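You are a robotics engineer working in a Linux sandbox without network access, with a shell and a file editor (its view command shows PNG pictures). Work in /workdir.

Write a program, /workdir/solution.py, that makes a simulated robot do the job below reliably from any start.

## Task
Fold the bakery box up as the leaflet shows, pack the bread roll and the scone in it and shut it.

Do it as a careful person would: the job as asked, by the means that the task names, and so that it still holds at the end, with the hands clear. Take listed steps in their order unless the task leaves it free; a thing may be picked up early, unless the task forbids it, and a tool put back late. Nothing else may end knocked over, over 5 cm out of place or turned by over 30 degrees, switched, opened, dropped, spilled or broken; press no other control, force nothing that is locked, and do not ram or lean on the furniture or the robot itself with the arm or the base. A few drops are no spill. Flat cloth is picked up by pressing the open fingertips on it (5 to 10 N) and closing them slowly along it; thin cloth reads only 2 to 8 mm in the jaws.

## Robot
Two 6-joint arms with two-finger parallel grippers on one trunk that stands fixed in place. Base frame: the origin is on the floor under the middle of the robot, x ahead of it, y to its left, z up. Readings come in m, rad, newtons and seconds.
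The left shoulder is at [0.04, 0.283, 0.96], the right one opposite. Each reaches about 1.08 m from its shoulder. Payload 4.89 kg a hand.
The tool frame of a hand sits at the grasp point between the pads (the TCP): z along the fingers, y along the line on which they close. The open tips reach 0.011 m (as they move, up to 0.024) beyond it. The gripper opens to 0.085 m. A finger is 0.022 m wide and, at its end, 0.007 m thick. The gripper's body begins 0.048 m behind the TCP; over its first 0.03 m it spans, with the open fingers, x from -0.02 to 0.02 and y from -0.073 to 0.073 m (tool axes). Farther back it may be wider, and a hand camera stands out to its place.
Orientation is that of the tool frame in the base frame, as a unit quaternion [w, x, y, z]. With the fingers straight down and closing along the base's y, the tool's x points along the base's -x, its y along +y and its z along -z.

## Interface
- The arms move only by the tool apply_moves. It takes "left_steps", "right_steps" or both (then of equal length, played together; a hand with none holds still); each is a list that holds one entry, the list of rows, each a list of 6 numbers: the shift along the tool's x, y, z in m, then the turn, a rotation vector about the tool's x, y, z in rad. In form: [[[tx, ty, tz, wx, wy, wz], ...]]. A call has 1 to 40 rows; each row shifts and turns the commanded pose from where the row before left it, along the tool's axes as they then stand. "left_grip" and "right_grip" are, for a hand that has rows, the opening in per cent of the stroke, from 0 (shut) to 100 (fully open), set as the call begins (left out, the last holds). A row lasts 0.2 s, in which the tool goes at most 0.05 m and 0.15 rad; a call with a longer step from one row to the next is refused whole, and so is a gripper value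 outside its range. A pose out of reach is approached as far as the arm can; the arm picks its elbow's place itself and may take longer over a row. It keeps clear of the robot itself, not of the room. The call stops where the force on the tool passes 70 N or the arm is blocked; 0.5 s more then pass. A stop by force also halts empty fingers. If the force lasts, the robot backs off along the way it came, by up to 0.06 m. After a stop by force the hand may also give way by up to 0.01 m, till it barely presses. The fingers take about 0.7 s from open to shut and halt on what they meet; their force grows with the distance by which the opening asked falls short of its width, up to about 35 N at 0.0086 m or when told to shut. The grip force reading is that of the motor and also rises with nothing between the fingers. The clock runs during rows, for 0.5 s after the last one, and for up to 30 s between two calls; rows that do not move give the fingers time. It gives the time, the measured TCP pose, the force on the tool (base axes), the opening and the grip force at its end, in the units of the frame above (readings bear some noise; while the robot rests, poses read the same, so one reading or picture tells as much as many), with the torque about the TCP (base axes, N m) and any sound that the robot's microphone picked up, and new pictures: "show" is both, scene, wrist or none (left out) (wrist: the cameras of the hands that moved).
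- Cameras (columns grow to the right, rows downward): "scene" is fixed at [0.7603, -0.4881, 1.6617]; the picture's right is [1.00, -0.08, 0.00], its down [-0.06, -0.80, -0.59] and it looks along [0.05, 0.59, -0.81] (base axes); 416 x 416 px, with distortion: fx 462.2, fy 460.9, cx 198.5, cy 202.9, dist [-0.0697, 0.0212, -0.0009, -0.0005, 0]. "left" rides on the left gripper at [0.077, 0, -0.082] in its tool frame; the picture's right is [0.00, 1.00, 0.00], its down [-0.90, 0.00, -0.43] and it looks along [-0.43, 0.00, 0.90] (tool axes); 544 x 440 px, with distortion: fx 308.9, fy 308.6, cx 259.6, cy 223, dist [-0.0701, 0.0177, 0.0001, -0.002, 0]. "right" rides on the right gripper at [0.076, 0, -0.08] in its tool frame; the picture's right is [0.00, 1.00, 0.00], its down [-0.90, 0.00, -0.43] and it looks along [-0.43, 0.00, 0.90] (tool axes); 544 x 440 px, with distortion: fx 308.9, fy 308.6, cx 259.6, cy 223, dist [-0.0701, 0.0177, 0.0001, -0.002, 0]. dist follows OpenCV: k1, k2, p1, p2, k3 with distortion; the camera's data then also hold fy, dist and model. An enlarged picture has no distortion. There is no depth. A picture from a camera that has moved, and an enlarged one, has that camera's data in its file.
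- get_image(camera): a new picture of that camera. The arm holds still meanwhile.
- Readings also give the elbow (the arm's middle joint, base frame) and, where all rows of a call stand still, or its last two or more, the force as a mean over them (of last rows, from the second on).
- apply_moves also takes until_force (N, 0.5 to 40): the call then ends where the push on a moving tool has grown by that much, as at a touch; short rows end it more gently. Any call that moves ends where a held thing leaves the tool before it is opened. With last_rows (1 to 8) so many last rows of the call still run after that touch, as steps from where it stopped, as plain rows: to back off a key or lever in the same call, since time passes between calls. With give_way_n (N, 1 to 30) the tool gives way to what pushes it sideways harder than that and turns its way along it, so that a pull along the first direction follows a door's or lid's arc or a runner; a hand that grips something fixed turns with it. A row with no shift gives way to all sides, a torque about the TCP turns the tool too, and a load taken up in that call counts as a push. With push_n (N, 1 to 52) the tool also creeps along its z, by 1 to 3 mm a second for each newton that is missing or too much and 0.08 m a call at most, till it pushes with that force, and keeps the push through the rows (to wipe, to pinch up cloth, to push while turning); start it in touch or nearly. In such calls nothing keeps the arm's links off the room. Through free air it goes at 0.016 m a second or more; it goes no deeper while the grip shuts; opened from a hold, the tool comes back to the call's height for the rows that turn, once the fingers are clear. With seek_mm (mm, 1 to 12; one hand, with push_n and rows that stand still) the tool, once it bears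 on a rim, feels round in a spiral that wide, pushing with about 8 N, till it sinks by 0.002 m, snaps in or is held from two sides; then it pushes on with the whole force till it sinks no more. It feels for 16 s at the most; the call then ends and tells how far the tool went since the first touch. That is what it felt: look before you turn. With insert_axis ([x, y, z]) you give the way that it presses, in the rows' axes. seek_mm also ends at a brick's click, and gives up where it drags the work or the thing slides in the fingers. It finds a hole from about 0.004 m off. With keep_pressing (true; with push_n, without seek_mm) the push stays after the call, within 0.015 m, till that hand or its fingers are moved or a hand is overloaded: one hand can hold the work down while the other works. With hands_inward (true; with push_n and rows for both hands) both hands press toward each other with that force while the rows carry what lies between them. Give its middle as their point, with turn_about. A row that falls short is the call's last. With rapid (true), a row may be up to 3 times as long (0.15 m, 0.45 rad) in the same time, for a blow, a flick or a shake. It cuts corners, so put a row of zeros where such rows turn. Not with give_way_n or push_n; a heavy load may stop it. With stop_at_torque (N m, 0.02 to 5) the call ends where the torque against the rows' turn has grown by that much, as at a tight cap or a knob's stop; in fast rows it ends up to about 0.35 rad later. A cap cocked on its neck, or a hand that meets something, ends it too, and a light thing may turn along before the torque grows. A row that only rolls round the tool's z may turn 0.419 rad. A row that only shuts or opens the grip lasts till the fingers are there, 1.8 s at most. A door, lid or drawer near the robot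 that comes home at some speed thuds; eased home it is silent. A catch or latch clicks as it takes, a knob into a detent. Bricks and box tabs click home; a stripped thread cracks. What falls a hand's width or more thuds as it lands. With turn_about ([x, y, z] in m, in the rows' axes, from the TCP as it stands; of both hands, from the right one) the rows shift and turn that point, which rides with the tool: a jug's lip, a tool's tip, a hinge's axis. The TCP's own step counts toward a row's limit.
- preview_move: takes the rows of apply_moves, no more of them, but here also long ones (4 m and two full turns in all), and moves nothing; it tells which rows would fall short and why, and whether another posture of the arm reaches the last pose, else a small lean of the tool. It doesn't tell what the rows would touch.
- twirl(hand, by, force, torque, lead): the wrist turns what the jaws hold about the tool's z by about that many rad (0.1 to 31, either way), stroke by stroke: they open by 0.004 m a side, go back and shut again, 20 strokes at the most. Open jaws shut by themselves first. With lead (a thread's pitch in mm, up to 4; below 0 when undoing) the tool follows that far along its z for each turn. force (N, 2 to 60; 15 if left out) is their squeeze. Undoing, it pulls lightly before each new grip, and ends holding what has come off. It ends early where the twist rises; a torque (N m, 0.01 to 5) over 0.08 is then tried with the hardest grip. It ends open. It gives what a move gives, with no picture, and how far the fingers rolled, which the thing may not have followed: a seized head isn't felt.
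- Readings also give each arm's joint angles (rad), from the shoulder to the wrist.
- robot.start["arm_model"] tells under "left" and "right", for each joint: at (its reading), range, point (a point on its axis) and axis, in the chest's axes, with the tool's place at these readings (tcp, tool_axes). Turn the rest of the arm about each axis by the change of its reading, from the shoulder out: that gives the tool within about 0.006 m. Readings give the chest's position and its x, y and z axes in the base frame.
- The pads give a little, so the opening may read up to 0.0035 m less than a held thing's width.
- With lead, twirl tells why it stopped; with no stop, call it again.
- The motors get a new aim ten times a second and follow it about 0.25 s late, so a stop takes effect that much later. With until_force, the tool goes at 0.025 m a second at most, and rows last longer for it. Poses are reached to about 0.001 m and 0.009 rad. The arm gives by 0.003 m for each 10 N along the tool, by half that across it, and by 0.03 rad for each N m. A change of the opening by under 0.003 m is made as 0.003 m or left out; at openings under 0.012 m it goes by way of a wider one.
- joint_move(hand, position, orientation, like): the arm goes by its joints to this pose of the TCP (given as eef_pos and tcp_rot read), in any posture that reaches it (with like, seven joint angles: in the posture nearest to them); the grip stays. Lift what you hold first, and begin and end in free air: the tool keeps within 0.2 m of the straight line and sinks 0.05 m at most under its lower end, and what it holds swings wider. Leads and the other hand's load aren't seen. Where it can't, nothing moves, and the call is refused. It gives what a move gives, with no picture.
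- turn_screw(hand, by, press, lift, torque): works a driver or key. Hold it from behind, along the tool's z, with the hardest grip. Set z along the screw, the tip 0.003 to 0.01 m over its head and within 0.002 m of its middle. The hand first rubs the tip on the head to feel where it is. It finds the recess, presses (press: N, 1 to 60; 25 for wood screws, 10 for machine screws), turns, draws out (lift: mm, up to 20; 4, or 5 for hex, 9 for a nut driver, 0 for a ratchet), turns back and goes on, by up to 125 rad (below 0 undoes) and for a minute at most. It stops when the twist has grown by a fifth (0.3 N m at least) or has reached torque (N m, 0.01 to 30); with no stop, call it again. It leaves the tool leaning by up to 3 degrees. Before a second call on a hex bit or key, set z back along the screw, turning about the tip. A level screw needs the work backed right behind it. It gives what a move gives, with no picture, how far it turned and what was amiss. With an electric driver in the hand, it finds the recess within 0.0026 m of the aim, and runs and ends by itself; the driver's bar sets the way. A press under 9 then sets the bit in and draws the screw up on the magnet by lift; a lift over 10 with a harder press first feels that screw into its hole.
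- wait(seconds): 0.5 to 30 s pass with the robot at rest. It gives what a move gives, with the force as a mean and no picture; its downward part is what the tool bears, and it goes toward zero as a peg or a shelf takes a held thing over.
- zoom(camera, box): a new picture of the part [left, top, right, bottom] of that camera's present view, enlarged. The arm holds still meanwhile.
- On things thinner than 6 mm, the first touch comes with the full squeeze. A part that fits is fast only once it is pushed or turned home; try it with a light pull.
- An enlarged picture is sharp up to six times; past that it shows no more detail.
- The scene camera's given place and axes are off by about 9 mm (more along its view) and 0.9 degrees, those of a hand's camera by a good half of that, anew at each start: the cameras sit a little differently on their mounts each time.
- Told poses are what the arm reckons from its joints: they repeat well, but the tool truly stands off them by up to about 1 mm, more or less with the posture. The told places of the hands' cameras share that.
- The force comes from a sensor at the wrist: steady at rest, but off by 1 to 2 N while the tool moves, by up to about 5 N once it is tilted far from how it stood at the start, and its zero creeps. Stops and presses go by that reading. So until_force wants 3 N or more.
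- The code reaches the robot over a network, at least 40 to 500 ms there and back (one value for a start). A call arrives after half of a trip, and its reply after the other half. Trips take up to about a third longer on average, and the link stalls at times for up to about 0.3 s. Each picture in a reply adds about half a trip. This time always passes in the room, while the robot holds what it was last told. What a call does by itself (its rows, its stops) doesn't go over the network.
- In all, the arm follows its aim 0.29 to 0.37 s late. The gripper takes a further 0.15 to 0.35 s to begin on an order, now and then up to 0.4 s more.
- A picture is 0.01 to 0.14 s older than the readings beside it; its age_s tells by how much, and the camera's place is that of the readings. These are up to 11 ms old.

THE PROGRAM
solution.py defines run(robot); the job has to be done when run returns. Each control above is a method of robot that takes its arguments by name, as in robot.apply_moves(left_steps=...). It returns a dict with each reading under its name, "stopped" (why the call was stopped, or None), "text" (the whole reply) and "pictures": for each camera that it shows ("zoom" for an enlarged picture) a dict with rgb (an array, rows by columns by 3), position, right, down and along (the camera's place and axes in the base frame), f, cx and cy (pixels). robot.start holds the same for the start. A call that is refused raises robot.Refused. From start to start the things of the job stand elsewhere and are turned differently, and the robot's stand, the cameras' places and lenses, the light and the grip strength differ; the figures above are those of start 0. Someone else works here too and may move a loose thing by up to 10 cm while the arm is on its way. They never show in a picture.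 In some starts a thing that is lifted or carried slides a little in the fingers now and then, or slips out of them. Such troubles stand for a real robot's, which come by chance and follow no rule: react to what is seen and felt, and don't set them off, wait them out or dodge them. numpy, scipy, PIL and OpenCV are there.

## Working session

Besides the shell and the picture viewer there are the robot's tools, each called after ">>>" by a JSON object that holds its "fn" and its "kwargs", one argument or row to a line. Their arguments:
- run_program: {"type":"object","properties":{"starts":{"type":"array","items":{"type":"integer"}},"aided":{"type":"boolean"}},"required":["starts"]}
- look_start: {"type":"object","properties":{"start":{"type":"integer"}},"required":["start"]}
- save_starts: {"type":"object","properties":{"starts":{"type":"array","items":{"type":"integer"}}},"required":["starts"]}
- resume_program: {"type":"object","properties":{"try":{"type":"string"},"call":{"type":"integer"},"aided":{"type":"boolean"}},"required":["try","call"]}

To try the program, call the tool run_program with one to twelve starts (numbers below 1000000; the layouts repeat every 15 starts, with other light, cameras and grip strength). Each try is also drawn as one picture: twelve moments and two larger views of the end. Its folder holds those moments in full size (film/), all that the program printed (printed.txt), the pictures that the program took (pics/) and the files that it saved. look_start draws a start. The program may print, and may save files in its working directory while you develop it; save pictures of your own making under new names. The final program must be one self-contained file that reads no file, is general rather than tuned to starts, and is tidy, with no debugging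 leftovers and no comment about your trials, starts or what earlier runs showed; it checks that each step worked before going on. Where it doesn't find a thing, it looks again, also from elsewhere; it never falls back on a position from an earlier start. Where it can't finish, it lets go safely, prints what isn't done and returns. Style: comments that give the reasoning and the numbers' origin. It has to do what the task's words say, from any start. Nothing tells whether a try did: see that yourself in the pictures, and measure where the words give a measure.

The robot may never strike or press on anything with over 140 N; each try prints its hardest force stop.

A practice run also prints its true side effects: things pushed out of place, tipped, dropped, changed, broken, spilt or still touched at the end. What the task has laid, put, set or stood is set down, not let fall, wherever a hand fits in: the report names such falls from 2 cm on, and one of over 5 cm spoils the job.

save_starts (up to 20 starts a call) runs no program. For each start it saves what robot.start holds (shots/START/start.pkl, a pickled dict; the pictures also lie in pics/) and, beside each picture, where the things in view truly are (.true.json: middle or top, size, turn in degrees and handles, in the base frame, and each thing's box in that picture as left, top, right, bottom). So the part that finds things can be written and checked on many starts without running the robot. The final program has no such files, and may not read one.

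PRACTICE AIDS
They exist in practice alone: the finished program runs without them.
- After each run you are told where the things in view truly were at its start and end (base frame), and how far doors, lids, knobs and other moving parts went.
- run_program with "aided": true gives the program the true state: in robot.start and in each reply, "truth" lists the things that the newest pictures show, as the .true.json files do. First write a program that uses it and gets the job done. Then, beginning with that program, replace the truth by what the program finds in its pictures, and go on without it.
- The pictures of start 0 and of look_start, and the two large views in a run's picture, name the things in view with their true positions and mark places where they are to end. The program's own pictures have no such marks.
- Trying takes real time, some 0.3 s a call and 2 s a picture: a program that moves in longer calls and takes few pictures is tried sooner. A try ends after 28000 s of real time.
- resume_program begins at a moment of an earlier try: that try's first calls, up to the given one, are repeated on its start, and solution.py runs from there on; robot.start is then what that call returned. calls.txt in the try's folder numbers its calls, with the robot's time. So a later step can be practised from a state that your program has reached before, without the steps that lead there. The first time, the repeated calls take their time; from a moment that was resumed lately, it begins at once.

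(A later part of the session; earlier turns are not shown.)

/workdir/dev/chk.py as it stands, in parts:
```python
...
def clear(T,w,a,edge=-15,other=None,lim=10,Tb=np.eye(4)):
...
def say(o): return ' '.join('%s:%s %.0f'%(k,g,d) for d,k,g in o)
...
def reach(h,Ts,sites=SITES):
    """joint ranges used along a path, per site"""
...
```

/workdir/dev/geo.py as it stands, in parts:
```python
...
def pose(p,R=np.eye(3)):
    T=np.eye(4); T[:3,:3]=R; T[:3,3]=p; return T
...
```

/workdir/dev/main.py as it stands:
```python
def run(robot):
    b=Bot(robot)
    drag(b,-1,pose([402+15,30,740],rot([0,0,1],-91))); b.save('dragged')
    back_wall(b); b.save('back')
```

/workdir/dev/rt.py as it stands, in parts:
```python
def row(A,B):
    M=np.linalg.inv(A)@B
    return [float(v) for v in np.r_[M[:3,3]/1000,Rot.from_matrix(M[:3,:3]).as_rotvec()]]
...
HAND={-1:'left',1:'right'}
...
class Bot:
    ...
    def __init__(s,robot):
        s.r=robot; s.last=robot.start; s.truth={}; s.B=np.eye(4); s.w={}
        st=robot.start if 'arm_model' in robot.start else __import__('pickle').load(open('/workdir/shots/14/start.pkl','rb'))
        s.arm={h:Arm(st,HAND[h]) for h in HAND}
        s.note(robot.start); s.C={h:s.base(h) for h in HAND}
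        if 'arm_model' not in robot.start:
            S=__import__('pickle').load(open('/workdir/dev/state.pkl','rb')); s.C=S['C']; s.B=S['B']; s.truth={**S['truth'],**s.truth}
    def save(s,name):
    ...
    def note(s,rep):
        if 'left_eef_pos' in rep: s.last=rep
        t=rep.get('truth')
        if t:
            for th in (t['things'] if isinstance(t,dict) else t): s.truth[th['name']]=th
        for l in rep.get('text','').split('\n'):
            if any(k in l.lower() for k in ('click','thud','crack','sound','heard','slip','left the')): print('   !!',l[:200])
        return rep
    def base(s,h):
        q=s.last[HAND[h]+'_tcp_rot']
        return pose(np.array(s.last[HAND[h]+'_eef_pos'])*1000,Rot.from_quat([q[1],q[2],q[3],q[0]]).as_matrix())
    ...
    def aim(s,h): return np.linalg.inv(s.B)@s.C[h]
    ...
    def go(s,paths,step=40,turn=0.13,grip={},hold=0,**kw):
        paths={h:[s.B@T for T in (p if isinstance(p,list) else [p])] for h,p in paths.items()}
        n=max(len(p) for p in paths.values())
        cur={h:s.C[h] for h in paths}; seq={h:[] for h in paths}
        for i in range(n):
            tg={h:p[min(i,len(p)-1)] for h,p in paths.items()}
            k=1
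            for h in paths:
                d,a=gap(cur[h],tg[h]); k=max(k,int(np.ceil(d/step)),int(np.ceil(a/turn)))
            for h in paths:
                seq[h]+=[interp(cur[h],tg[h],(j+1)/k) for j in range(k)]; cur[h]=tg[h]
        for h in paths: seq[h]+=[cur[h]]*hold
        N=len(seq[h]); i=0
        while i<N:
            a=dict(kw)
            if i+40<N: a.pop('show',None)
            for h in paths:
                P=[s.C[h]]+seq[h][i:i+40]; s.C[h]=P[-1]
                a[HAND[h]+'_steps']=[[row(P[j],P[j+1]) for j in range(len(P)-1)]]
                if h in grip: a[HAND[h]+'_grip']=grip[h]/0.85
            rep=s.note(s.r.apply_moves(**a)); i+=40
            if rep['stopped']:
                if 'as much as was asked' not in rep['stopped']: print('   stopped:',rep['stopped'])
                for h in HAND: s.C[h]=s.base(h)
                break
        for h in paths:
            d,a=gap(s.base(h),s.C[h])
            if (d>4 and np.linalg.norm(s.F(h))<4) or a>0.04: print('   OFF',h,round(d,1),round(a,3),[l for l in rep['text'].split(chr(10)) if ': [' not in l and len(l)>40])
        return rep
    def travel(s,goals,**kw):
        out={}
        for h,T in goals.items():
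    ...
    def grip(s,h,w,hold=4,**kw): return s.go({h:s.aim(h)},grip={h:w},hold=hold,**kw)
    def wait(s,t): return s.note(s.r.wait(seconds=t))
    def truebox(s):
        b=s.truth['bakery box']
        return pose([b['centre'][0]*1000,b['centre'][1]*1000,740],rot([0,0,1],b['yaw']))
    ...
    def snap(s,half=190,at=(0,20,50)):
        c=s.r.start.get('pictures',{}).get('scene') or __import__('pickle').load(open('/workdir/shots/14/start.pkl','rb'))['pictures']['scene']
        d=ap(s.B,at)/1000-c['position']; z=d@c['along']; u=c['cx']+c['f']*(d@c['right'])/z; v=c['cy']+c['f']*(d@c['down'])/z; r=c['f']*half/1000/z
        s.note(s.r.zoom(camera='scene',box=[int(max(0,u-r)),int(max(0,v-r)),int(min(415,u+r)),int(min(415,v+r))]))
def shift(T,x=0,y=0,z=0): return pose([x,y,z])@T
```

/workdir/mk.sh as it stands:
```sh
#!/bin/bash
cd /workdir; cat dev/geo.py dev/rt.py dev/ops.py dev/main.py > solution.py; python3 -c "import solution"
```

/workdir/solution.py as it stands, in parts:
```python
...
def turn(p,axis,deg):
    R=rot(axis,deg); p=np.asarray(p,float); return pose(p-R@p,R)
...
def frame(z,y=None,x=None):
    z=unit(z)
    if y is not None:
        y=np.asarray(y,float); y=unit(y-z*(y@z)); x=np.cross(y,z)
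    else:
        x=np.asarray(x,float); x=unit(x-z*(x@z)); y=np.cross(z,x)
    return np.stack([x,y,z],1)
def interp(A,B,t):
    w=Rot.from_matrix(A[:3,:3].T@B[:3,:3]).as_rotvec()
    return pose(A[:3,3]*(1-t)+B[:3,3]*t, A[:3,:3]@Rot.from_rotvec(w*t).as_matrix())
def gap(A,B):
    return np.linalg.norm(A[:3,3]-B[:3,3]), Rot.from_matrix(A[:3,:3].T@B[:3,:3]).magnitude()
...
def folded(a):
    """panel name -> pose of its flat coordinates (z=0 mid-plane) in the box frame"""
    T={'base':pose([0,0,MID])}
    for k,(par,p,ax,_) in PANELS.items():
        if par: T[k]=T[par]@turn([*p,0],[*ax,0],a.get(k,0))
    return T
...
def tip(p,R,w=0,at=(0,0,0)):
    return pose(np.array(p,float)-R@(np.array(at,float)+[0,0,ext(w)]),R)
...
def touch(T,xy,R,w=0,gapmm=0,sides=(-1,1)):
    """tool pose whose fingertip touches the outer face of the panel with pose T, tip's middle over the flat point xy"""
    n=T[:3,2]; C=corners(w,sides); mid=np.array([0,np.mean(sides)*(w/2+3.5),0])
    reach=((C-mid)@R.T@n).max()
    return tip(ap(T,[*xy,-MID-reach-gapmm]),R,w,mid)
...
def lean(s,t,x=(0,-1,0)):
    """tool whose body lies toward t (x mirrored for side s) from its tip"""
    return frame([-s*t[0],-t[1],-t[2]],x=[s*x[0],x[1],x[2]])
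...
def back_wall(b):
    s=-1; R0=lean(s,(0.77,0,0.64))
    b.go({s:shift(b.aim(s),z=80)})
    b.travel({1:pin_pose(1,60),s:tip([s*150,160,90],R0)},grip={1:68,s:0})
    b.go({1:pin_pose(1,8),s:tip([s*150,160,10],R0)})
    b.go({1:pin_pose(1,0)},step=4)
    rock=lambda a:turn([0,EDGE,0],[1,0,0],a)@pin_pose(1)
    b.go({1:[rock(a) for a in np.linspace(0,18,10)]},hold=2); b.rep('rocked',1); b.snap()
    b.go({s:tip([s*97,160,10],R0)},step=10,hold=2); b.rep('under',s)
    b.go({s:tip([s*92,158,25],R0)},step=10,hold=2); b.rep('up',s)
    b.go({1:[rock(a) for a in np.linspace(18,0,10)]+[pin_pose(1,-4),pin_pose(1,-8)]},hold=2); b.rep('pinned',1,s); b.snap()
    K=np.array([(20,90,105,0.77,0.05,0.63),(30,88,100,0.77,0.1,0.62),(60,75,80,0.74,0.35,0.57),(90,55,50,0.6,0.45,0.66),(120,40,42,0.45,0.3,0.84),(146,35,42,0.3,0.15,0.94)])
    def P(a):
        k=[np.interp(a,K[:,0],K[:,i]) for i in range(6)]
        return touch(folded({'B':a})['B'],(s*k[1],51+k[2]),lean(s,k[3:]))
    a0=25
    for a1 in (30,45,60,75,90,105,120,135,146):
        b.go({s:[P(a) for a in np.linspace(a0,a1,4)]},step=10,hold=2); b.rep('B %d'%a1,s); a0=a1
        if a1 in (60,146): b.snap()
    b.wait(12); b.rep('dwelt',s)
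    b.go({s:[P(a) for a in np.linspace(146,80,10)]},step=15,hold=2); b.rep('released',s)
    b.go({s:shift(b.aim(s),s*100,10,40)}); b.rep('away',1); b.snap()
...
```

View /tmp/m.png

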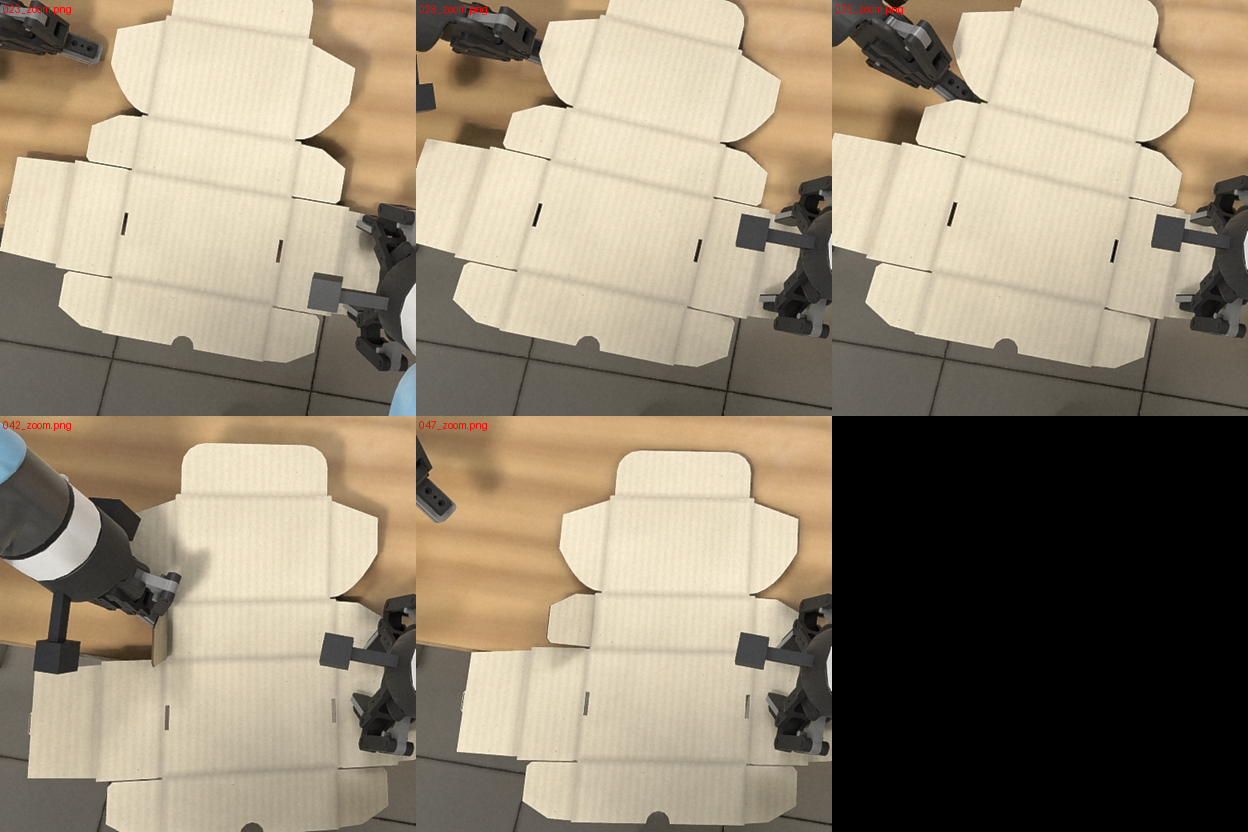

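```bash
cd /workdir
python3 - <<'EOF'
import re
s=open('/workdir/dev/rt.py').read()
old=s[s.index("        N=len(seq[h]); i=0"):s.index("        for h in paths:\n            d,a=gap(s.base(h)")]
new='''        N=len(seq[h]); i=0
        while i<N:
            a=dict(kw)
            if i+40<N: a.pop('show',None)
            for h in paths:
                P=[s.C[h]]+seq[h][i:i+40]; s.C[h]=P[-1]
                a[HAND[h]+'_steps']=[[row(P[j],P[j+1]) for j in range(len(P)-1)]]
                if h in grip: a[HAND[h]+'_grip']=grip[h]/0.85
            rep=s.note(s.r.apply_moves(**a))
            if rep['stopped']:
                for h in HAND: s.C[h]=s.base(h)
                if 'left the tool' in rep['stopped']:
                    i+=int(rep['stopped'].split('row ')[1].split()[0])-1
                    Bi=np.linalg.inv(s.B)
                    return s.go({h:[Bi@T for T in seq[h][i:]] for h in paths},step+1,turn+0.01,grip,0,**kw)
                if 'as much as was asked' not in rep['stopped']: print('   stopped:',rep['stopped'])
                break
            i+=40
'''
open('/workdir/dev/rt.py','w').write(s.replace(old,new))
EOF
cat > dev/ops.py <<'EOF'
EDGE=-25
def lean(s,t,x=(0,-1,0)):
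    """tool whose body lies toward t (x mirrored for side s) from its tip"""
    return frame([-s*t[0],-t[1],-t[2]],x=[s*x[0],x[1],x[2]])
def drag(b,h,goal):
    R=frame([0,0,-1],x=[0,-1,0])
    for k in range(3):
        b.B=b.truebox(); G=np.linalg.inv(b.B)@goal; d,a=gap(G,np.eye(4))
        if d<2.5 and a<1.5*D: break
        b.travel({h:tip([0,10,15],R,76)},grip={h:76})
        P=tip([0,10,1.5-6],R,76); b.go({h:P},step=5,hold=1); b.rep('pressed',h)
        b.go({h:G@P},step=10,turn=0.04,hold=1); b.rep('dragged',h)
        b.go({h:shift(G@P,z=25)})
    b.B=b.truebox()
def pin(x,y,tilt,w=68,z=0):
    return tip([x,y,1.5+z],lean(1,(0,-np.sin(tilt*D),np.cos(tilt*D))),w,at=(11,0,0))
def sweep(s,panel,K,a,rest={}):
    K=np.array(K,float); k=[np.interp(a,K[:,0],K[:,i]) for i in range(K.shape[1])]
    return touch(folded({**rest,panel:a})[panel],(s*k[1],k[2]),lean(s,k[3:6],k[6:9] or (0,-1,0)))
KB=[(20,90,156,0.77,0.05,0.63),(30,88,151,0.77,0.1,0.62),(60,75,131,0.74,0.35,0.57),(90,55,101,0.62,0.45,0.64),(120,45,93,0.62,0.35,0.7),(146,45,93,0.62,0.25,0.74)]
KF=[(-20,45,-85,0.4,-0.58,0.7,0.5,0.5,0),(45,45,-90,0.4,-0.58,0.7,0.5,0.5,0),(90,45,-93,0.45,-0.4,0.8,0.5,0.5,0),(146,45,-93,0.5,-0.2,0.84,0.5,0.5,0)]
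def back_wall(b):
    s=-1; R0=lean(s,(0.77,0,0.64))
    b.go({s:shift(b.aim(s),z=80)})
    b.travel({1:pin(0,-75,10,z=60),s:tip([s*150,160,90],R0)},grip={1:68,s:0})
    b.go({1:pin(0,-75,10,z=5),s:tip([s*150,160,10],R0)})
    b.go({1:turn([0,EDGE,0],[1,0,0],18)@pin(0,-75,-8)*1 if 0 else pin(0,-72.5,10,z=-16)},step=4,hold=2); b.rep('rocked',1)
    b.go({s:tip([s*97,160,10],R0)},step=10,hold=2); b.rep('under',s)
    b.go({s:tip([s*92,158,18],R0)},step=10,hold=2); b.rep('up',s)
    b.go({1:pin(0,-75,10,z=25)},step=8); b.rep('free',1)
    b.go({1:[pin(0,-3,45,z=25)]}); b.go({1:pin(0,-3,45,z=-9)},step=5,hold=2); b.rep('pinned',1,s); b.snap()
    P=lambda a:sweep(s,'B',KB,a)
    a0=20
    for a1 in (30,45,60,75,90,105,120,135,146):
        b.go({s:[P(a) for a in np.linspace(a0,a1,4)]},step=10,hold=2); b.rep('B %d'%a1,s); a0=a1
        if a1 in (60,146): b.snap()
    b.wait(12); b.rep('dwelt',s,1)
    b.go({s:[P(a) for a in np.linspace(146,80,10)]},step=15,hold=2); b.rep('released',s)
    b.go({s:shift(b.aim(s),s*100,10,40)}); b.rep('away',1); b.snap()
EOF
sed -i 's/402+15/402+25/' dev/main.py; ./mk.sh
cat > /tmp/t.py <<'EOF'
import sys; sys.path.insert(0,'/workdir/dev')
from chk import *
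exec(open('/workdir/dev/ops.py').read())
s=-1
A=pin(0,-3,45); reach('right',[A])
for a,l in ((90,0),(120,0),(135,-15),(146,-25)):
    T=sweep(s,'B',KB,a); print(a,say(clear(T,0,{'B':a,'lid':l},other=(A,68))),'| pin',say(clear(A,68,{'B':a,'lid':l})))
reach('left',[sweep(s,'B',KB,a) for a in range(20,147,14)])
A=pin(35,12,10)
for a in (-20,0,30,60,90,120,146):
    T=sweep(s,'F',KF,a); st={'B':87,'lid':-10,'F':a}; print(a,say(clear(T,0,st,other=(A,68))),'| pin',say(clear(A,68,st)))
reach('left',[sweep(s,'F',KF,a) for a in range(-20,147,14)])
EOF
python3 /tmp/t.py
```

```text
   near ok  err0 q1 52..52 q2 44..44 q3 124..124 q4 199..199 q5 124..124 q6 43..43 wristz 122
   mid  ok  err0 q1 40..40 q2 49..49 q3 112..112 q4 198..198 q5 117..117 q6 30..30 wristz 122
   far  ok  err0 q1 31..31 q2 52..52 q3 101..101 q4 194..194 q5 112..112 q6 23..23 wristz 122
   diag ok  err0 q1 21..21 q2 49..49 q3 113..113 q4 205..205 q5 73..73 q6 -18..-18 wristz 122
90 lid:pad- 0 B:pad- 0 llw:pad+ 5 lbe:back+ 10 | pin base:pad- -0 TABLE:pad- 2
120 B:pad+ 1 lid:pad- 4 HAND:pad+/pad+ 31 | pin base:pad- -0 TABLE:pad- 2 lid:sbox 8 tuck:sbox 10
135 B:pad+ 0 lid:pad+ 4 HAND:pad+/pad+ 20 | pin lid:sbox -5 tuck:sbox -4 base:pad- -0 TABLE:pad- 2
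146 B:pad+ 1 lid:pad+ 4 HAND:pad+/pad+ 12 | pin tuck:sbox -12 lid:sbox -8 base:pad- -0 TABLE:pad- 2 B:pad- 5 llw:mid+ 7 rlw:mid- 7
   near ok  err0 q1 -4..6 q2 26..36 q3 111..127 q4 109..145 q5 40..50 q6 -26..-5 wristz 127
   mid  ok  err0 q1 -3..5 q2 37..48 q3 83..103 q4 96..133 q5 40..50 q6 -25..-5 wristz 127
   far  ok  err0 q1 -1..6 q2 48..60 q3 55..81 q4 83..122 q5 39..50 q6 -23..-4 wristz 127
   diag ok  err0 q1 -7..7 q2 37..45 q3 116..124 q4 163..204 q5 37..55 q6 37..55 wristz 127
-20 F:pad- -4 | pin base:pad- -0 TABLE:pad- 2 row:pad- 4 lid:sbox 7
0 F:pad- -4 lfe:pad- 9 | pin base:pad- -0 TABLE:pad- 2 row:pad- 4 lid:sbox 7
30 F:back+ -4 | pin base:pad- -0 TABLE:pad- 2 row:pad- 4 lid:sbox 7
60 F:back+ 0 | pin base:pad- -0 TABLE:pad- 2 row:pad- 4 lid:sbox 7
90 F:pad+ 0 HAND:mid+/coup+ 38 | pin base:pad- -0 TABLE:pad- 2 row:pad- 4 lid:sbox 7
120 F:pad+ 0 HAND:mid+/coup+ 17 | pin base:pad- -0 TABLE:pad- 2 row:pad- 4 lid:sbox 7
146 HAND:mid+/coup+ -1 F:pad- 0 | pin base:pad- -0 TABLE:pad- 2 row:pad- 4 lid:sbox 7
   near ok  err0 q1 16..35 q2 24..62 q3 149..157 q4 197..258 q5 66..90 q6 -117..-97 wristz 93
   mid  ok  err0 q1 12..22 q2 29..52 q3 129..141 q4 181..235 q5 65..81 q6 -121..-106 wristz 94
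   far  ok  err0 q1 12..19 q2 36..51 q3 111..126 q4 171..219 q5 64..79 q6 -121..-108 wristz 94
   diag ok  err0 q1 28..45 q2 36..51 q3 113..121 q4 188..194 q5 95..126 q6 -67..-51 wristz 94
```

>>> {"fn": "run_program", "kwargs": {
  "starts": [14],
  "aided": true
}}

```text
start 14: the program ran to its end; ended at 73 s after 35 calls; force stops 0; side effects: rollbox is still touched; picture: runs/018_start14/film.png
truly, at the start (base frame, m): bakery box middle [0.537, 0.013, 0.741], turned -83.0 degrees; bread roll middle [0.679, -0.282, 0.768], turned -90.0 degrees; bakery box inside top [0.541, 0.014, 0.742], turned -83.0 degrees; scone middle [0.679, -0.378, 0.768], turned -90.0 degrees; bakery box left wall top middle [0.521, 0.149, 0.741], turned to -0.0 degrees (shut 90.0, open 0.0); bakery box left outer wall middle [0.524, 0.12, 0.741], turned to -0.0 degrees (shut 90.0, open 0.0); bakery box left inner wall middle [0.517, 0.178, 0.741], turned to -0.0 degrees (shut 90.0, open 0.0); bakery box left back ear middle [0.601, 0.122, 0.741], turned to 0.0 degrees (shut 90.0, open 0.0); bakery box left front ear middle [0.45, 0.104, 0.741], turned to -0.0 degrees (shut 90.0, open 0.0); bakery box back wall middle [0.615, 0.022, 0.741], turned to -0.0 degrees (shut 90.0, open 0.0); bakery box left lid wing middle [0.681, 0.124, 0.741], turned to 0.0 degrees (shut 90.0, open 0.0); bakery box front wall middle [0.46, 0.004, 0.741], turned to 0.0 degrees (shut 90.0, open 0.0); bakery box lid middle [0.691, 0.032, 0.741], turned to -0.0 degrees (shut 90.0, open 0.0); bakery box right back ear middle [0.625, -0.078, 0.741], turned to 0.0 degrees (shut 90.0, open 0.0); bakery box right outer wall middle [0.55, -0.094, 0.741], turned to -0.0 degrees (shut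 90.0, open 0.0); bakery box tuck flap middle [0.764, 0.041, 0.741], turned to -0.0 degrees (shut 90.0, open 0.0)
truly, at the end (base frame, m): bakery box middle [0.406, 0.02, 0.741], turned -99.0 degrees; bread roll middle [0.679, -0.282, 0.768], turned -90.0 degrees; bakery box inside top [0.41, 0.019, 0.742], turned -99.0 degrees; scone middle [0.679, -0.378, 0.768], turned -90.0 degrees; bakery box back wall middle [0.483, 0.007, 0.741], turned to -0.0 degrees (shut 90.0, open 0.0); bakery box front wall middle [0.329, 0.032, 0.741], turned to -0.6 degrees (shut 90.0, open 0.0); bakery box left outer wall middle [0.423, 0.126, 0.741], turned to 0.4 degrees (shut 90.0, open 0.0); bakery box left back ear middle [0.497, 0.106, 0.741], turned to 0.0 degrees (shut 90.0, open 0.0); bakery box right outer wall middle [0.388, -0.087, 0.741], turned to 0.0 degrees (shut 90.0, open 0.0); bakery box left wall top middle [0.428, 0.155, 0.741], turned to 0.1 degrees (shut 90.0, open 0.0); bakery box left front ear middle [0.347, 0.131, 0.741], turned to 0.0 degrees (shut 90.0, open 0.0); bakery box right back ear middle [0.465, -0.092, 0.741], turned to 0.1 degrees (shut 90.0, open 0.0); bakery box lid middle [0.558, -0.005, 0.741], turned to 0.3 degrees (shut 90.0, open 0.0); bakery box left inner wall middle [0.432, 0.183, 0.742], turned to 0.1 degrees (shut 90.0, open 0.0); bakery box right front ear middle [0.314, -0.067, 0.741], turned to 0.1 degrees (shut 90.0, open 0.0); bakery box right wall top middle [0.383, -0.116, 0.741], turned to -0.0 degrees (shut 90.0, open 0.0)
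truly, parts that move: bakery box left wall top turns from 90 (shut) to 0 (open) degrees: -0 at the start, -0 to 0.1 on the way, 0.1 at the end; bakery box left outer wall turns from 90 (shut) to 0 (open) degrees: -0 at the start, -0 to 0.4 on the way, 0.4 at the end; bakery box left inner wall turns from 90 (shut) to 0 (open) degrees: -0 at the start, -0 to 0.1 on the way, 0.1 at the end; bakery box left back ear turns from 90 (shut) to 0 (open) degrees: 0 at the start, 0 to 0 on the way, 0 at the end; bakery box left front ear turns from 90 (shut) to 0 (open) degrees: -0 at the start, -0 to -0 on the way, 0 at the end; bakery box back wall turns from 90 (shut) to 0 (open) degrees: -0 at the start, -0.9 to -0 on the way, -0 at the end; bakery box left lid wing turns from 90 (shut) to 0 (open) degrees: 0 at the start, 0 to 1.2 on the way, 1.2 at the end; bakery box front wall turns from 90 (shut) to 0 (open) degrees: 0 at the start, -0.6 to 0.1 on the way, -0.6 at the end
pressed L[0 10 2] F[-1.3 -3.2 14.6] w77.5 |  | box -0 0 1 y0 t0
dragged L[-28 -95 0] F[0.2 3.1 8.5] w78.5 |  | box -24 -100 1 y-8 t0
   !! stopped in row 1 (left hand): the held thing left the tool; the commanded pose is now the measured one
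pressed L[0 10 2] F[-1.2 -3.8 14.8] w78.5 |  | box 0 0 1 y0 t0
dragged L[-3 5 1] F[1.3 5.1 12.0] w78.0 |  | box -1 -6 1 y0 t0
   !! stopped in row 1 (left hand): the held thing left the tool; the commanded pose is now the measured one
== saved dragged t=16.9
rocked R[-0 -62 -12] F[0.1 -0.1 1.0] w68.4 |  | box 1 -5 13 y0 t28
under L[-97 160 10] F[0.2 -1.7 -0.5] w0.0 |  | box 1 -5 13 y0 t27
up L[-92 158 18] F[0.1 -1.7 -0.7] w0.0 |  | box 2 -6 12 y-1 t27
free R[-0 -65 29] F[-0.6 -0.3 -0.2] w68.4 | llw1 | box 8 -22 1 y-8 t0
pinned R[-0 5 9] F[0.8 0.8 21.2] w69.1 L[-92 157 18] F[-0.1 -1.7 -0.6] w0.0 | llw1 | box 8 -22 1 y-8 t0
B 30 L[-88 146 36] F[0.3 -1.6 -0.5] w0.0 | llw1 | box 8 -22 1 y-8 t0
B 45 L[-82 125 53] F[0.4 -1.7 -0.4] w0.0 | llw1 | box 8 -22 1 y-8 t0
B 60 L[-75 103 63] F[0.1 -1.7 0.1] w0.0 | llw1 | box 8 -22 1 y-8 t0
B 75 L[-65 80 60] F[-0.1 -1.2 0.3] w0.0 | llw1 | box 8 -22 1 y-8 t0
B 90 L[-55 62 51] F[0.1 -1.5 0.5] w0.0 | llw1 | box 8 -22 1 y-8 t0
B 105 L[-50 50 48] F[-0.1 -1.2 0.2] w0.0 | llw1 | box 8 -22 1 y-8 t0
B 120 L[-45 39 42] F[0.0 -1.0 0.1] w0.0 | llw1 | box 8 -22 1 y-8 t0
B 135 L[-45 28 37] F[0.3 -0.8 0.3] w0.0 | llw1 | box 8 -22 1 y-8 t0
B 146 L[-45 21 31] F[0.2 -1.2 0.5] w0.0 | llw1 | box 8 -22 1 y-8 t0
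dwelt L[-45 21 31] F[0.3 -1.2 0.5] w0.0 R[-0 5 9] F[0.6 0.7 22.1] w69.1 | llw1 | box 8 -22 1 y-8 t0
released L[-62 73 58] F[0.1 -1.6 0.2] w0.0 | llw1 | box 8 -22 1 y-8 t0
away R[-1 5 9] F[2.0 -1.2 22.0] w69.1 | llw1 | box 8 -22 1 y-8 t0
== saved back t=72.7
```

```bash
cd /workdir
python3 - <<'EOF'
s=open('/workdir/dev/ops.py').read()
a=s.index("def back_wall"); 
s=s[:a]+'''def back_wall(b):
    s=-1; R0=lean(s,(0.77,0,0.64))
    clamp=lambda z,a=0:turn([0,EDGE,0],[1,0,0],a)@tip([0,-10,1.5+z],frame([0,0,-1],x=[-1,0,0]),62)
    b.go({s:shift(b.aim(s),z=80)})
    b.travel({s:tip([s*150,160,90],R0)},grip={s:0})
    b.travel({1:clamp(60)},grip={1:62})
    b.go({1:clamp(5),s:tip([s*150,160,10],R0)})
    b.go({1:[clamp(-3)]+[clamp(-3,a) for a in np.linspace(0,18,7)]},step=4,hold=2); b.rep('rocked',1)
    b.go({s:[tip([s*97,160,10],R0),tip([s*92,158,22],R0)]},step=10,hold=2); b.rep('up',s)
    b.go({1:[clamp(-3-a/3,18-a) for a in np.linspace(0,18,7)]},hold=2); b.rep('pinned',1,s); b.snap()
    P=lambda a:sweep(s,'B',KB,a)
    def arc(*A,**kw):
        for a0,a1 in zip(A,A[1:]):
            b.go({s:[P(a) for a in np.linspace(a0,a1,2+int(abs(a1-a0)/6))]},step=10,hold=2); b.rep('B %d'%a1,s)
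    arc(20,30,45,60); b.snap(); arc(60,20)
    b.go({1:clamp(30)}); b.rep('free',1)
    b.travel({1:pin(0,-3,45,z=25)},grip={1:68}); b.go({1:pin(0,-3,45,z=-9)},step=5,hold=2); b.rep('pinned',1,s)
    arc(20,60,75,90,105,120,135,146); b.snap()
    b.wait(12); b.rep('dwelt',s,1)
    arc(146,80)
    b.go({s:shift(b.aim(s),s*100,10,40)}); b.rep('away',1); b.snap()
'''
open('/workdir/dev/ops.py','w').write(s)
EOF
./mk.sh; cp runs/018_start14/dragged.pkl dev/state.pkl; sed -i "s/^    drag(b/    #drag(b/" dev/main.py; ./mk.sh; head -14 runs/018_start14/calls.txt
```

```text
1 2.2 s apply_moves
2 4.7 s apply_moves
3 8.8 s apply_moves
4 9.8 s apply_moves
5 10.8 s apply_moves
6 11.9 s apply_moves
7 13.7 s apply_moves
8 14.9 s apply_moves
9 15.8 s apply_moves
10 16.9 s apply_moves
11 18.2 s apply_moves
12 22.1 s apply_moves
13 23.3 s apply_moves
14 25.7 s apply_moves
```

>>> {"fn": "resume_program", "kwargs": {
  "try": "runs/018_start14",
  "call": 10,
  "aided": true
}}

```text
start 14: the program ran to its end; ended at 69 s after 28 calls; force stops 0; side effects: rollbox right back ear is still touched; picture: runs/019_start14/film.png
truly, at the start (base frame, m): bakery box middle [0.537, 0.013, 0.741], turned -83.0 degrees; bread roll middle [0.679, -0.282, 0.768], turned -90.0 degrees; bakery box inside top [0.541, 0.014, 0.742], turned -83.0 degrees; scone middle [0.679, -0.378, 0.768], turned -90.0 degrees; bakery box left wall top middle [0.521, 0.149, 0.741], turned to -0.0 degrees (shut 90.0, open 0.0); bakery box left outer wall middle [0.524, 0.12, 0.741], turned to -0.0 degrees (shut 90.0, open 0.0); bakery box left inner wall middle [0.517, 0.178, 0.741], turned to -0.0 degrees (shut 90.0, open 0.0); bakery box left back ear middle [0.601, 0.122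, 0.741], turned to 0.0 degrees (shut 90.0, open 0.0); bakery box left front ear middle [0.45, 0.104, 0.741], turned to -0.0 degrees (shut 90.0, open 0.0); bakery box back wall middle [0.615, 0.022, 0.741], turned to -0.0 degrees (shut 90.0, open 0.0); bakery box left lid wing middle [0.681, 0.124, 0.741], turned to 0.0 degrees (shut 90.0, open 0.0); bakery box front wall middle [0.46, 0.004, 0.741], turned to 0.0 degrees (shut 90.0, open 0.0); bakery box lid middle [0.691, 0.032, 0.741], turned to -0.0 degrees (shut 90.0, open 0.0); bakery box right back ear middle [0.625, -0.078, 0.741], turned to 0.0 degrees (shut 90.0, open 0.0); bakery box right outer wall middle [0.55, -0.094, 0.741], turned to -0.0 degrees (shut 90.0, open 0.0); bakery box tuck flap middle [0.764, 0.041, 0.741], turned to -0.0 degrees (shut 90.0, open 0.0)
truly, at the end (base frame, m): bakery box middle [0.171, 0.194, 0.083], turned -94.0 degrees; bread roll middle [0.679, -0.282, 0.768], turned -90.0 degrees; scone middle [0.679, -0.378, 0.768], turned -90.0 degrees; cooling board middle [0.679, -0.33, 0.745], turned -180.0 degrees
truly, parts that move: bakery box left wall top turns from 90 (shut) to 0 (open) degrees: -0 at the start, -0 to -0 on the way, 0 at the end; bakery box left outer wall turns from 90 (shut) to 0 (open) degrees: -0 at the start, -0 to -0 on the way, 0 at the end; bakery box left inner wall turns from 90 (shut) to 0 (open) degrees: -0 at the start, -0 to -0 on the way, 0 at the end; bakery box left back ear turns from 90 (shut) to 0 (open) degrees: 0 at the start, 0 to 0 on the way, 0 at the end; bakery box left front ear turns from 90 (shut) to 0 (open) degrees: -0 at the start, -0 to -0 on the way, 0 at the end; bakery box back wall turns from 90 (shut) to 0 (open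) degrees: -0 at the start, -0 to -0 on the way, -0 at the end; bakery box left lid wing turns from 90 (shut) to 0 (open) degrees: 0 at the start, 0 to 0 on the way, 0 at the end; bakery box front wall turns from 90 (shut) to 0 (open) degrees: 0 at the start, 0 to 0.1 on the way, 0.1 at the end
 |  | box 171 194 83 y-94 t153
   OFF 1 748.7 0.289 []
free R[311 -249 673] F[0.2 -0.6 -0.8] w62.4 |  | box 171 194 83 y-94 t153
   travel: bad ik 1 [ 1.245  1.955  1.105  4.43   1.342 -0.235] 546.6718029267927
   OFF 1 751.4 1.477 ["right hand out of reach, approached as far as the arm can: row 4 (row 4: the arm would meet the robot's body; short by 0.0 m and 0.122 rad)"]
   OFF 1 780.5 1.477 ["right hand out of reach, approached as far as the arm can: row 1 (row 1: the arm would meet the robot's body; short by 0.004 m and 0.0 rad)"]
pinned R[314 -247 673] F[-0.4 0.2 0.7] w68.4 L[251 55 580] F[0.0 0.3 0.0] w0.0 |  | box 171 194 83 y-94 t153
   OFF -1 624.7 3.079 ["left hand out of reach, approached as far as the arm can: row 5 (row 5: the arm would meet the robot's body; short by 0.009 m and 0.052 rad)"]
B 60 L[228 73 589] F[0.5 -0.1 -0.1] w0.0 |  | box 171 194 83 y-94 t153
   OFF -1 619.8 3.064 ["left hand out of reach, approached as far as the arm can: row 2 (row 2: the arm would meet the robot's body; short by 0.008 m and 0.035 rad)"]
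B 75 L[229 73 589] F[0.5 -0.3 -0.1] w0.0 |  | box 171 194 83 y-94 t153
   OFF -1 621.4 3.055 ["left hand out of reach, approached as far as the arm can: row 2 (row 2: the arm would meet the robot's body; short by 0.008 m and 0.035 rad)"]
B 90 L[229 73 589] F[0.5 -0.1 -0.4] w0.0 |  | box 171 194 83 y-94 t153
   OFF -1 620.9 3.075 ["left hand out of reach, approached as far as the arm can: row 2 (row 2: the arm would meet the robot's body; short by 0.005 m and 0.017 rad)"]
B 105 L[229 73 589] F[0.7 -0.2 -0.2] w0.0 |  | box 171 194 83 y-94 t153
   OFF -1 623.2 3.093 ["left hand out of reach, approached as far as the arm can: row 2 (row 2: the arm would meet the robot's body; short by 0.005 m and 0.017 rad)"]
B 120 L[229 73 589] F[0.5 -0.1 -0.4] w0.0 |  | box 171 194 83 y-94 t153
   OFF -1 627.3 3.109 ["left hand out of reach, approached as far as the arm can: row 3 (row 3: the arm would meet the robot's body; short by 0.004 m and 0.017 rad)"]
B 135 L[230 74 588] F[0.6 0.0 0.0] w0.0 |  | box 171 194 83 y-94 t153
   OFF -1 631.2 3.113 []
B 146 L[233 81 584] F[0.2 -0.1 -0.1] w0.0 |  | box 171 194 83 y-94 t153
dwelt L[233 80 584] F[0.1 -0.1 -0.3] w0.0 R[315 -247 673] F[-0.5 0.2 0.6] w68.4 |  | box 171 194 83 y-94 t153
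   OFF -1 646.6 3.106 []
B 80 L[225 33 618] F[0.3 0.8 -0.1] w0.0 |  | box 171 194 83 y-94 t153
   OFF -1 771.6 3.106 []
away R[314 -247 673] F[-0.6 0.3 0.3] w68.4 |  | box 171 194 83 y-94 t153
== saved back t=68.6
```

```bash
cd /workdir; python3 - <<'EOF'
s=open('/workdir/dev/rt.py').read()
s=s.replace("if 'arm_model' not in robot.start:\n            S=","if robot.start['time_s']>0.5:\n            S=")
s=s.replace("and len(l)>40])\n","and len(l)>40])\n            if d>40: raise SystemExit('off')\n")
open('/workdir/dev/rt.py','w').write(s)
EOF
./mk.sh; grep -n "time_s'\]>0.5" solution.py
```

```text
98:        if robot.start['time_s']>0.5:
```

>>> {"fn": "resume_program", "kwargs": {
  "try": "runs/018_start14",
  "call": 10,
  "aided": true
}}

```text
start 14: the program ran to its end; ended at 87 s after 29 calls; force stops 0; side effects: rollbox is still touched; picture: runs/020_start14/film.png
truly, at the start (base frame, m): bakery box middle [0.537, 0.013, 0.741], turned -83.0 degrees; bread roll middle [0.679, -0.282, 0.768], turned -90.0 degrees; bakery box inside top [0.541, 0.014, 0.742], turned -83.0 degrees; scone middle [0.679, -0.378, 0.768], turned -90.0 degrees; bakery box left wall top middle [0.521, 0.149, 0.741], turned to -0.0 degrees (shut 90.0, open 0.0); bakery box left outer wall middle [0.524, 0.12, 0.741], turned to -0.0 degrees (shut 90.0, open 0.0); bakery box left inner wall middle [0.517, 0.178, 0.741], turned to -0.0 degrees (shut 90.0, open 0.0); bakery box left back ear middle [0.601, 0.122, 0.741], turned to 0.0 degrees (shut 90.0, open 0.0); bakery box left front ear middle [0.45, 0.104, 0.741], turned to -0.0 degrees (shut 90.0, open 0.0); bakery box back wall middle [0.615, 0.022, 0.741], turned to -0.0 degrees (shut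 90.0, open 0.0); bakery box left lid wing middle [0.681, 0.124, 0.741], turned to 0.0 degrees (shut 90.0, open 0.0); bakery box front wall middle [0.46, 0.004, 0.741], turned to 0.0 degrees (shut 90.0, open 0.0); bakery box lid middle [0.691, 0.032, 0.741], turned to -0.0 degrees (shut 90.0, open 0.0); bakery box right back ear middle [0.625, -0.078, 0.741], turned to 0.0 degrees (shut 90.0, open 0.0); bakery box right outer wall middle [0.55, -0.094, 0.741], turned to -0.0 degrees (shut 90.0, open 0.0); bakery box tuck flap middle [0.764, 0.041, 0.741], turned to -0.0 degrees (shut 90.0, open 0.0)
truly, at the end (base frame, m): bakery box middle [0.427, 0.027, 0.741], turned -92.0 degrees; bread roll middle [0.679, -0.282, 0.768], turned -90.0 degrees; bakery box inside top [0.431, 0.026, 0.742], turned -92.0 degrees; scone middle [0.679, -0.378, 0.768], turned -90.0 degrees; bakery box front wall middle [0.349, 0.03, 0.741], turned to 0.1 degrees (shut 90.0, open 0.0); bakery box back wall middle [0.505, 0.023, 0.742], turned to 1.6 degrees (shut 90.0, open 0.0); bakery box left outer wall middle [0.432, 0.134, 0.741], turned to 0.0 degrees (shut 90.0, open 0.0); bakery box right outer wall middle [0.422, -0.081, 0.741], turned to 0.0 degrees (shut 90.0, open 0.0); bakery box left front ear middle [0.355, 0.13, 0.741], turned to 0.0 degrees (shut 90.0, open 0.0); bakery box right front ear middle [0.346, -0.071, 0.741], turned to 0.1 degrees (shut 90.0, open 0.0); bakery box left back ear middle [0.508, 0.124, 0.742], turned to 0.0 degrees (shut 90.0, open 0.0); bakery box right back ear middle [0.499, -0.077, 0.742], turned to 0.1 degrees (shut 90.0, open 0.0); bakery box left wall top middle [0.433, 0.164, 0.741], turned to -0.0 degrees (shut 90.0, open 0.0); bakery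 box right wall top middle [0.421, -0.111, 0.741], turned to 0.0 degrees (shut 90.0, open 0.0); bakery box left inner wall middle [0.434, 0.192, 0.741], turned to -0.0 degrees (shut 90.0, open 0.0); bakery box left lid wing middle [0.587, 0.11, 0.752], turned to 27.9 degrees (shut 90.0, open 0.0)
truly, parts that move: bakery box left wall top turns from 90 (shut) to 0 (open) degrees: -0 at the start, -0 to -0 on the way, -0 at the end; bakery box left outer wall turns from 90 (shut) to 0 (open) degrees: -0 at the start, -0 to -0 on the way, 0 at the end; bakery box left inner wall turns from 90 (shut) to 0 (open) degrees: -0 at the start, -0 to -0 on the way, -0 at the end; bakery box left back ear turns from 90 (shut) to 0 (open) degrees: 0 at the start, 0 to 0 on the way, 0 at the end; bakery box left front ear turns from 90 (shut) to 0 (open) degrees: -0 at the start, -0 to -0 on the way, 0 at the end; bakery box back wall turns from 90 (shut) to 0 (open) degrees: -0 at the start, -0.9 to 16.8 on the way, 1.6 at the end; bakery box left lid wing turns from 90 (shut) to 0 (open) degrees: 0 at the start, 0 to 74 on the way, 27.9 at the end; bakery box front wall turns from 90 (shut) to 0 (open) degrees: 0 at the start, 0 to 0.1 on the way, 0.1 at the end
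rocked R[-0 -11 7] F[2.1 -3.5 11.1] w62.8 |  | box 0 -2 9 y0 t17
up L[-92 158 22] F[-1.4 -1.1 -0.8] w0.0 | llw3 | box 2 -3 9 y-1 t17
pinned R[-0 -10 1] F[4.2 -2.8 20.8] w64.8 L[-92 158 22] F[0.0 -1.1 -1.8] w0.0 | B12 lid6 llw31 | box 2 -1 1 y-2 t0
B 30 L[-88 146 36] F[-0.3 -1.4 -1.6] w0.0 | B17 lid8 llw42 | box 2 -1 1 y-2 t0
B 45 L[-81 125 54] F[-0.6 -1.0 -1.0] w0.0 | B16 lid6 llw74 | box 2 -1 1 y-2 t0
B 60 L[-75 103 63] F[0.2 -1.7 0.1] w0.0 | B2 lid-1 llw38 | box 2 -1 1 y-2 t0
B 20 L[-90 155 22] F[0.5 -1.5 0.4] w0.0 | B1 lid-1 llw21 | box 2 -1 1 y-2 t0
   !! stopped in row 1 (right hand): the held thing left the tool; the commanded pose is now the measured one
free R[-0 -10 31] F[0.2 -0.1 -0.6] w60.7 | B2 lid-1 llw21 | box 2 -1 2 y-2 t1
pinned R[-0 5 9] F[0.9 -0.9 22.0] w69.6 L[-90 155 22] F[0.4 -1.7 0.2] w0.0 | lid-1 llw22 | box 2 -1 1 y-2 t0
B 60 L[-75 103 63] F[-0.2 -2.0 0.1] w0.0 | B2 lid-1 llw28 | box 2 -1 1 y-2 t0
B 75 L[-65 80 60] F[-0.1 -1.3 0.3] w0.0 | B2 lid-1 llw28 | box 2 -1 1 y-2 t0
B 90 L[-55 61 51] F[-0.2 -1.1 0.6] w0.0 | B2 lid-1 llw28 | box 2 -1 1 y-1 t0
B 105 L[-50 49 48] F[-0.0 -1.2 0.3] w0.0 | B2 lid-1 llw28 | box 2 -1 1 y-1 t0
B 120 L[-45 39 43] F[0.0 -1.0 0.3] w0.0 | B2 lid-1 llw28 | box 2 -1 1 y-1 t0
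B 135 L[-45 27 37] F[0.2 -1.1 0.3] w0.0 | B2 lid-1 llw28 | box 2 -1 1 y-1 t0
B 146 L[-45 21 31] F[0.2 -0.9 0.3] w0.0 | B2 lid-1 llw28 | box 2 -1 1 y-1 t0
dwelt L[-45 21 31] F[0.3 -1.0 0.3] w0.0 R[-1 5 9] F[1.0 -1.1 22.4] w69.6 | B2 lid-1 llw28 | box 2 -1 1 y-1 t0
B 80 L[-62 73 57] F[0.2 -1.9 0.3] w0.0 | B2 lid-1 llw28 | box 1 -1 1 y-1 t0
away R[-1 5 9] F[1.7 -1.3 22.4] w69.6 | B2 lid-1 llw28 | box 1 -1 1 y-1 t0
== saved back t=87.0
```

```bash
cd /workdir
python3 - <<'EOF'
s=open('/workdir/dev/ops.py').read()
a=s.index("def sweep"); 
s=s[:a]+'''def key(K,a):
    K=np.array(K,float); return [np.interp(a,K[:,0],K[:,i]) for i in range(1,K.shape[1])]
def sweep(s,panel,K,a,rest={},rock=0,off=0):
    k=key(K,a+rock); T=rocked(rock)@folded({**rest,panel:a})[panel]
    return touch(T,(s*k[0],k[1]),lean(s,k[2:5],k[5:8] or T[:3,2]*[s,1,1]),gapmm=off)
def rocked(a): return turn([0,EDGE,0],[1,0,0],a)
KB=[(45,58,96,0.8,0.55,0.2,0,-0.4,0.9),(65,58,96,0.76,0.5,0.42,0,-0.8,0.6),(90,55,95,0.68,0.42,0.6,0,-1,0),(120,45,93,0.62,0.35,0.7,0,-1,0),(146,45,93,0.66,0.25,0.7,0,-1,0)]
KF=[(-20,45,-85,0.4,-0.58,0.7,0.5,0.5,0),(45,45,-90,0.4,-0.58,0.7,0.5,0.5,0),(90,45,-93,0.45,-0.4,0.8,0.5,0.5,0),(146,45,-93,0.5,-0.2,0.84,0.5,0.5,0)]
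def clamp(z,a=0): return rocked(a)@tip([20,-10,1.5+z],lean(1,(0.34,0,0.94),(-1,0,0)),62,at=(-11,0,0))
def back_wall(b):
    s=-1; P=lambda a,r=0,off=0:sweep(s,'B',KB,a,rock=r,off=off)
    out=P(0,45,12)@pose([0,0,-110])
    b.go({s:shift(b.aim(s),z=80)})
    b.travel({s:out},grip={s:0})
    b.travel({1:clamp(60)},grip={1:62})
    b.go({1:clamp(5)})
    b.go({1:[clamp(-5)]+[clamp(-5,a) for a in np.linspace(0,45,12)]},step=4,hold=2); b.rep('rocked',1)
    b.go({s:[P(0,45,12),P(0,45)]},step=20,hold=2); b.rep('under',s); b.snap()
    for R in ((45,30),(30,15),(15,0)):
        R=np.linspace(*R,5)
        b.go({1:[clamp(-8+r/15,r) for r in R],s:[P(70-r*70/45,r) for r in R]},hold=2); b.rep('rock %d'%R[-1],1,s)
    def arc(*A,**kw):
        for a0,a1 in zip(A,A[1:]):
            b.go({s:[P(a) for a in np.linspace(a0,a1,2+int(abs(a1-a0)/6))]},step=10,hold=2); b.rep('B %d'%a1,s)
    arc(70,88); b.snap(); arc(88,45)
    b.go({s:P(45)@pose([0,0,-30])}); b.rep('back',s)
    b.go({1:clamp(30)}); b.rep('free',1)
    b.travel({1:pin(0,-3,45,z=25)},grip={1:68}); b.go({1:pin(0,-3,45,z=-9)},step=5,hold=2); b.rep('pinned',1,s)
    arc(45,60,90,120,135,146); b.snap()
    b.wait(12); b.rep('dwelt',s,1)
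    arc(146,80)
    b.go({s:shift(b.aim(s),s*100,10,40)}); b.rep('away',1); b.snap()
'''
open('/workdir/dev/ops.py','w').write(s)
EOF
./mk.sh
cat > /tmp/t.py <<'EOF'
import sys; sys.path.insert(0,'/workdir/dev')
from chk import *
exec(open('/workdir/dev/ops.py').read())
s=-1
reach('right',[clamp(0,a) for a in (0,20,45)]); Ts=[]
for r,a in ((45,0),(30,23),(15,47),(0,70),(0,88),(0,45),(0,60)):
    T=sweep(s,'B',KB,a,rock=r); Ts.append(T); A=clamp(0,r)
    print(r,a,say(clear(T,0,{'B':a},EDGE,(A,62),Tb=rocked(r))),'| pin',say(clear(A,62,{'B':a},EDGE,Tb=rocked(r))))
reach('left',[Ts[0]@pose([0,0,-110])]+Ts)
EOF
python3 /tmp/t.py
```

```text
   near ok  err0 q1 30..45 q2 30..48 q3 125..135 q4 165..230 q5 73..103 q6 121..123 wristz 115
   mid  ok  err0 q1 22..31 q2 37..49 q3 108..123 q4 153..220 q5 72..93 q6 111..114 wristz 113
   far  ok  err0 q1 17..23 q2 43..51 q3 92..112 q4 142..211 q5 71..87 q6 106..109 wristz 113
   diag ok  err0 q1 11..19 q2 42..47 q3 84..114 q4 121..189 q5 49..72 q6 58..63 wristz 121
45 0 B:pad+ 0 lid:pad- 4 lbe:pad+ 5 llw:pad+ 5 | pin base:pad- 1 F:pad- 2
30 23 B:pad+ 1 lid:pad- 3 lbe:pad+ 5 llw:pad+ 5 | pin base:pad- 1 F:pad- 2
15 47 B:pad+ 1 lid:pad- 2 llw:pad+ 5 lbe:pad+ 5 | pin base:pad+ 1 F:pad- 2
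0 70 B:pad+ 0 lid:pad- 2 llw:pad+ 5 lbe:pad+ 6 | pin base:pad- 1 TABLE:pad+ 2 F:pad- 2
0 88 B:pad+ 0 lid:pad- 1 llw:pad+ 7 lbe:pad+ 8 | pin lid:coup+ -9 B:mid+ -2 base:pad- 1 TABLE:pad+ 2 F:pad- 2 rlw:coup+ 6
0 45 TABLE:sbox -12 B:pad+ 0 lid:pad- 4 lbe:pad+ 5 llw:pad+ 5 | pin base:pad- 1 TABLE:pad+ 2 F:pad- 2
0 60 B:pad+ 1 lid:pad- 3 llw:pad+ 5 lbe:pad+ 5 | pin base:pad- 1 TABLE:pad+ 2 F:pad- 2
   near ok  err0 q1 -10..2 q2 33..51 q3 87..112 q4 60..110 q5 38..45 q6 -22..-4 wristz 57
   mid  ok  err0 q1 -7..2 q2 46..65 q3 51..85 q4 42..97 q5 37..45 q6 -22..-4 wristz 57
   far  BAD err774 q1 -8..-2 q2 112..112 q3 2..2 q4 -66..-66 q5 29..36 q6 -20..-2 wristz -99
   diag BAD err0 q1 -21..-3 q2 34..56 q3 114..120 q4 113..178 q5 12..37 q6 28..81 wristz 57
```

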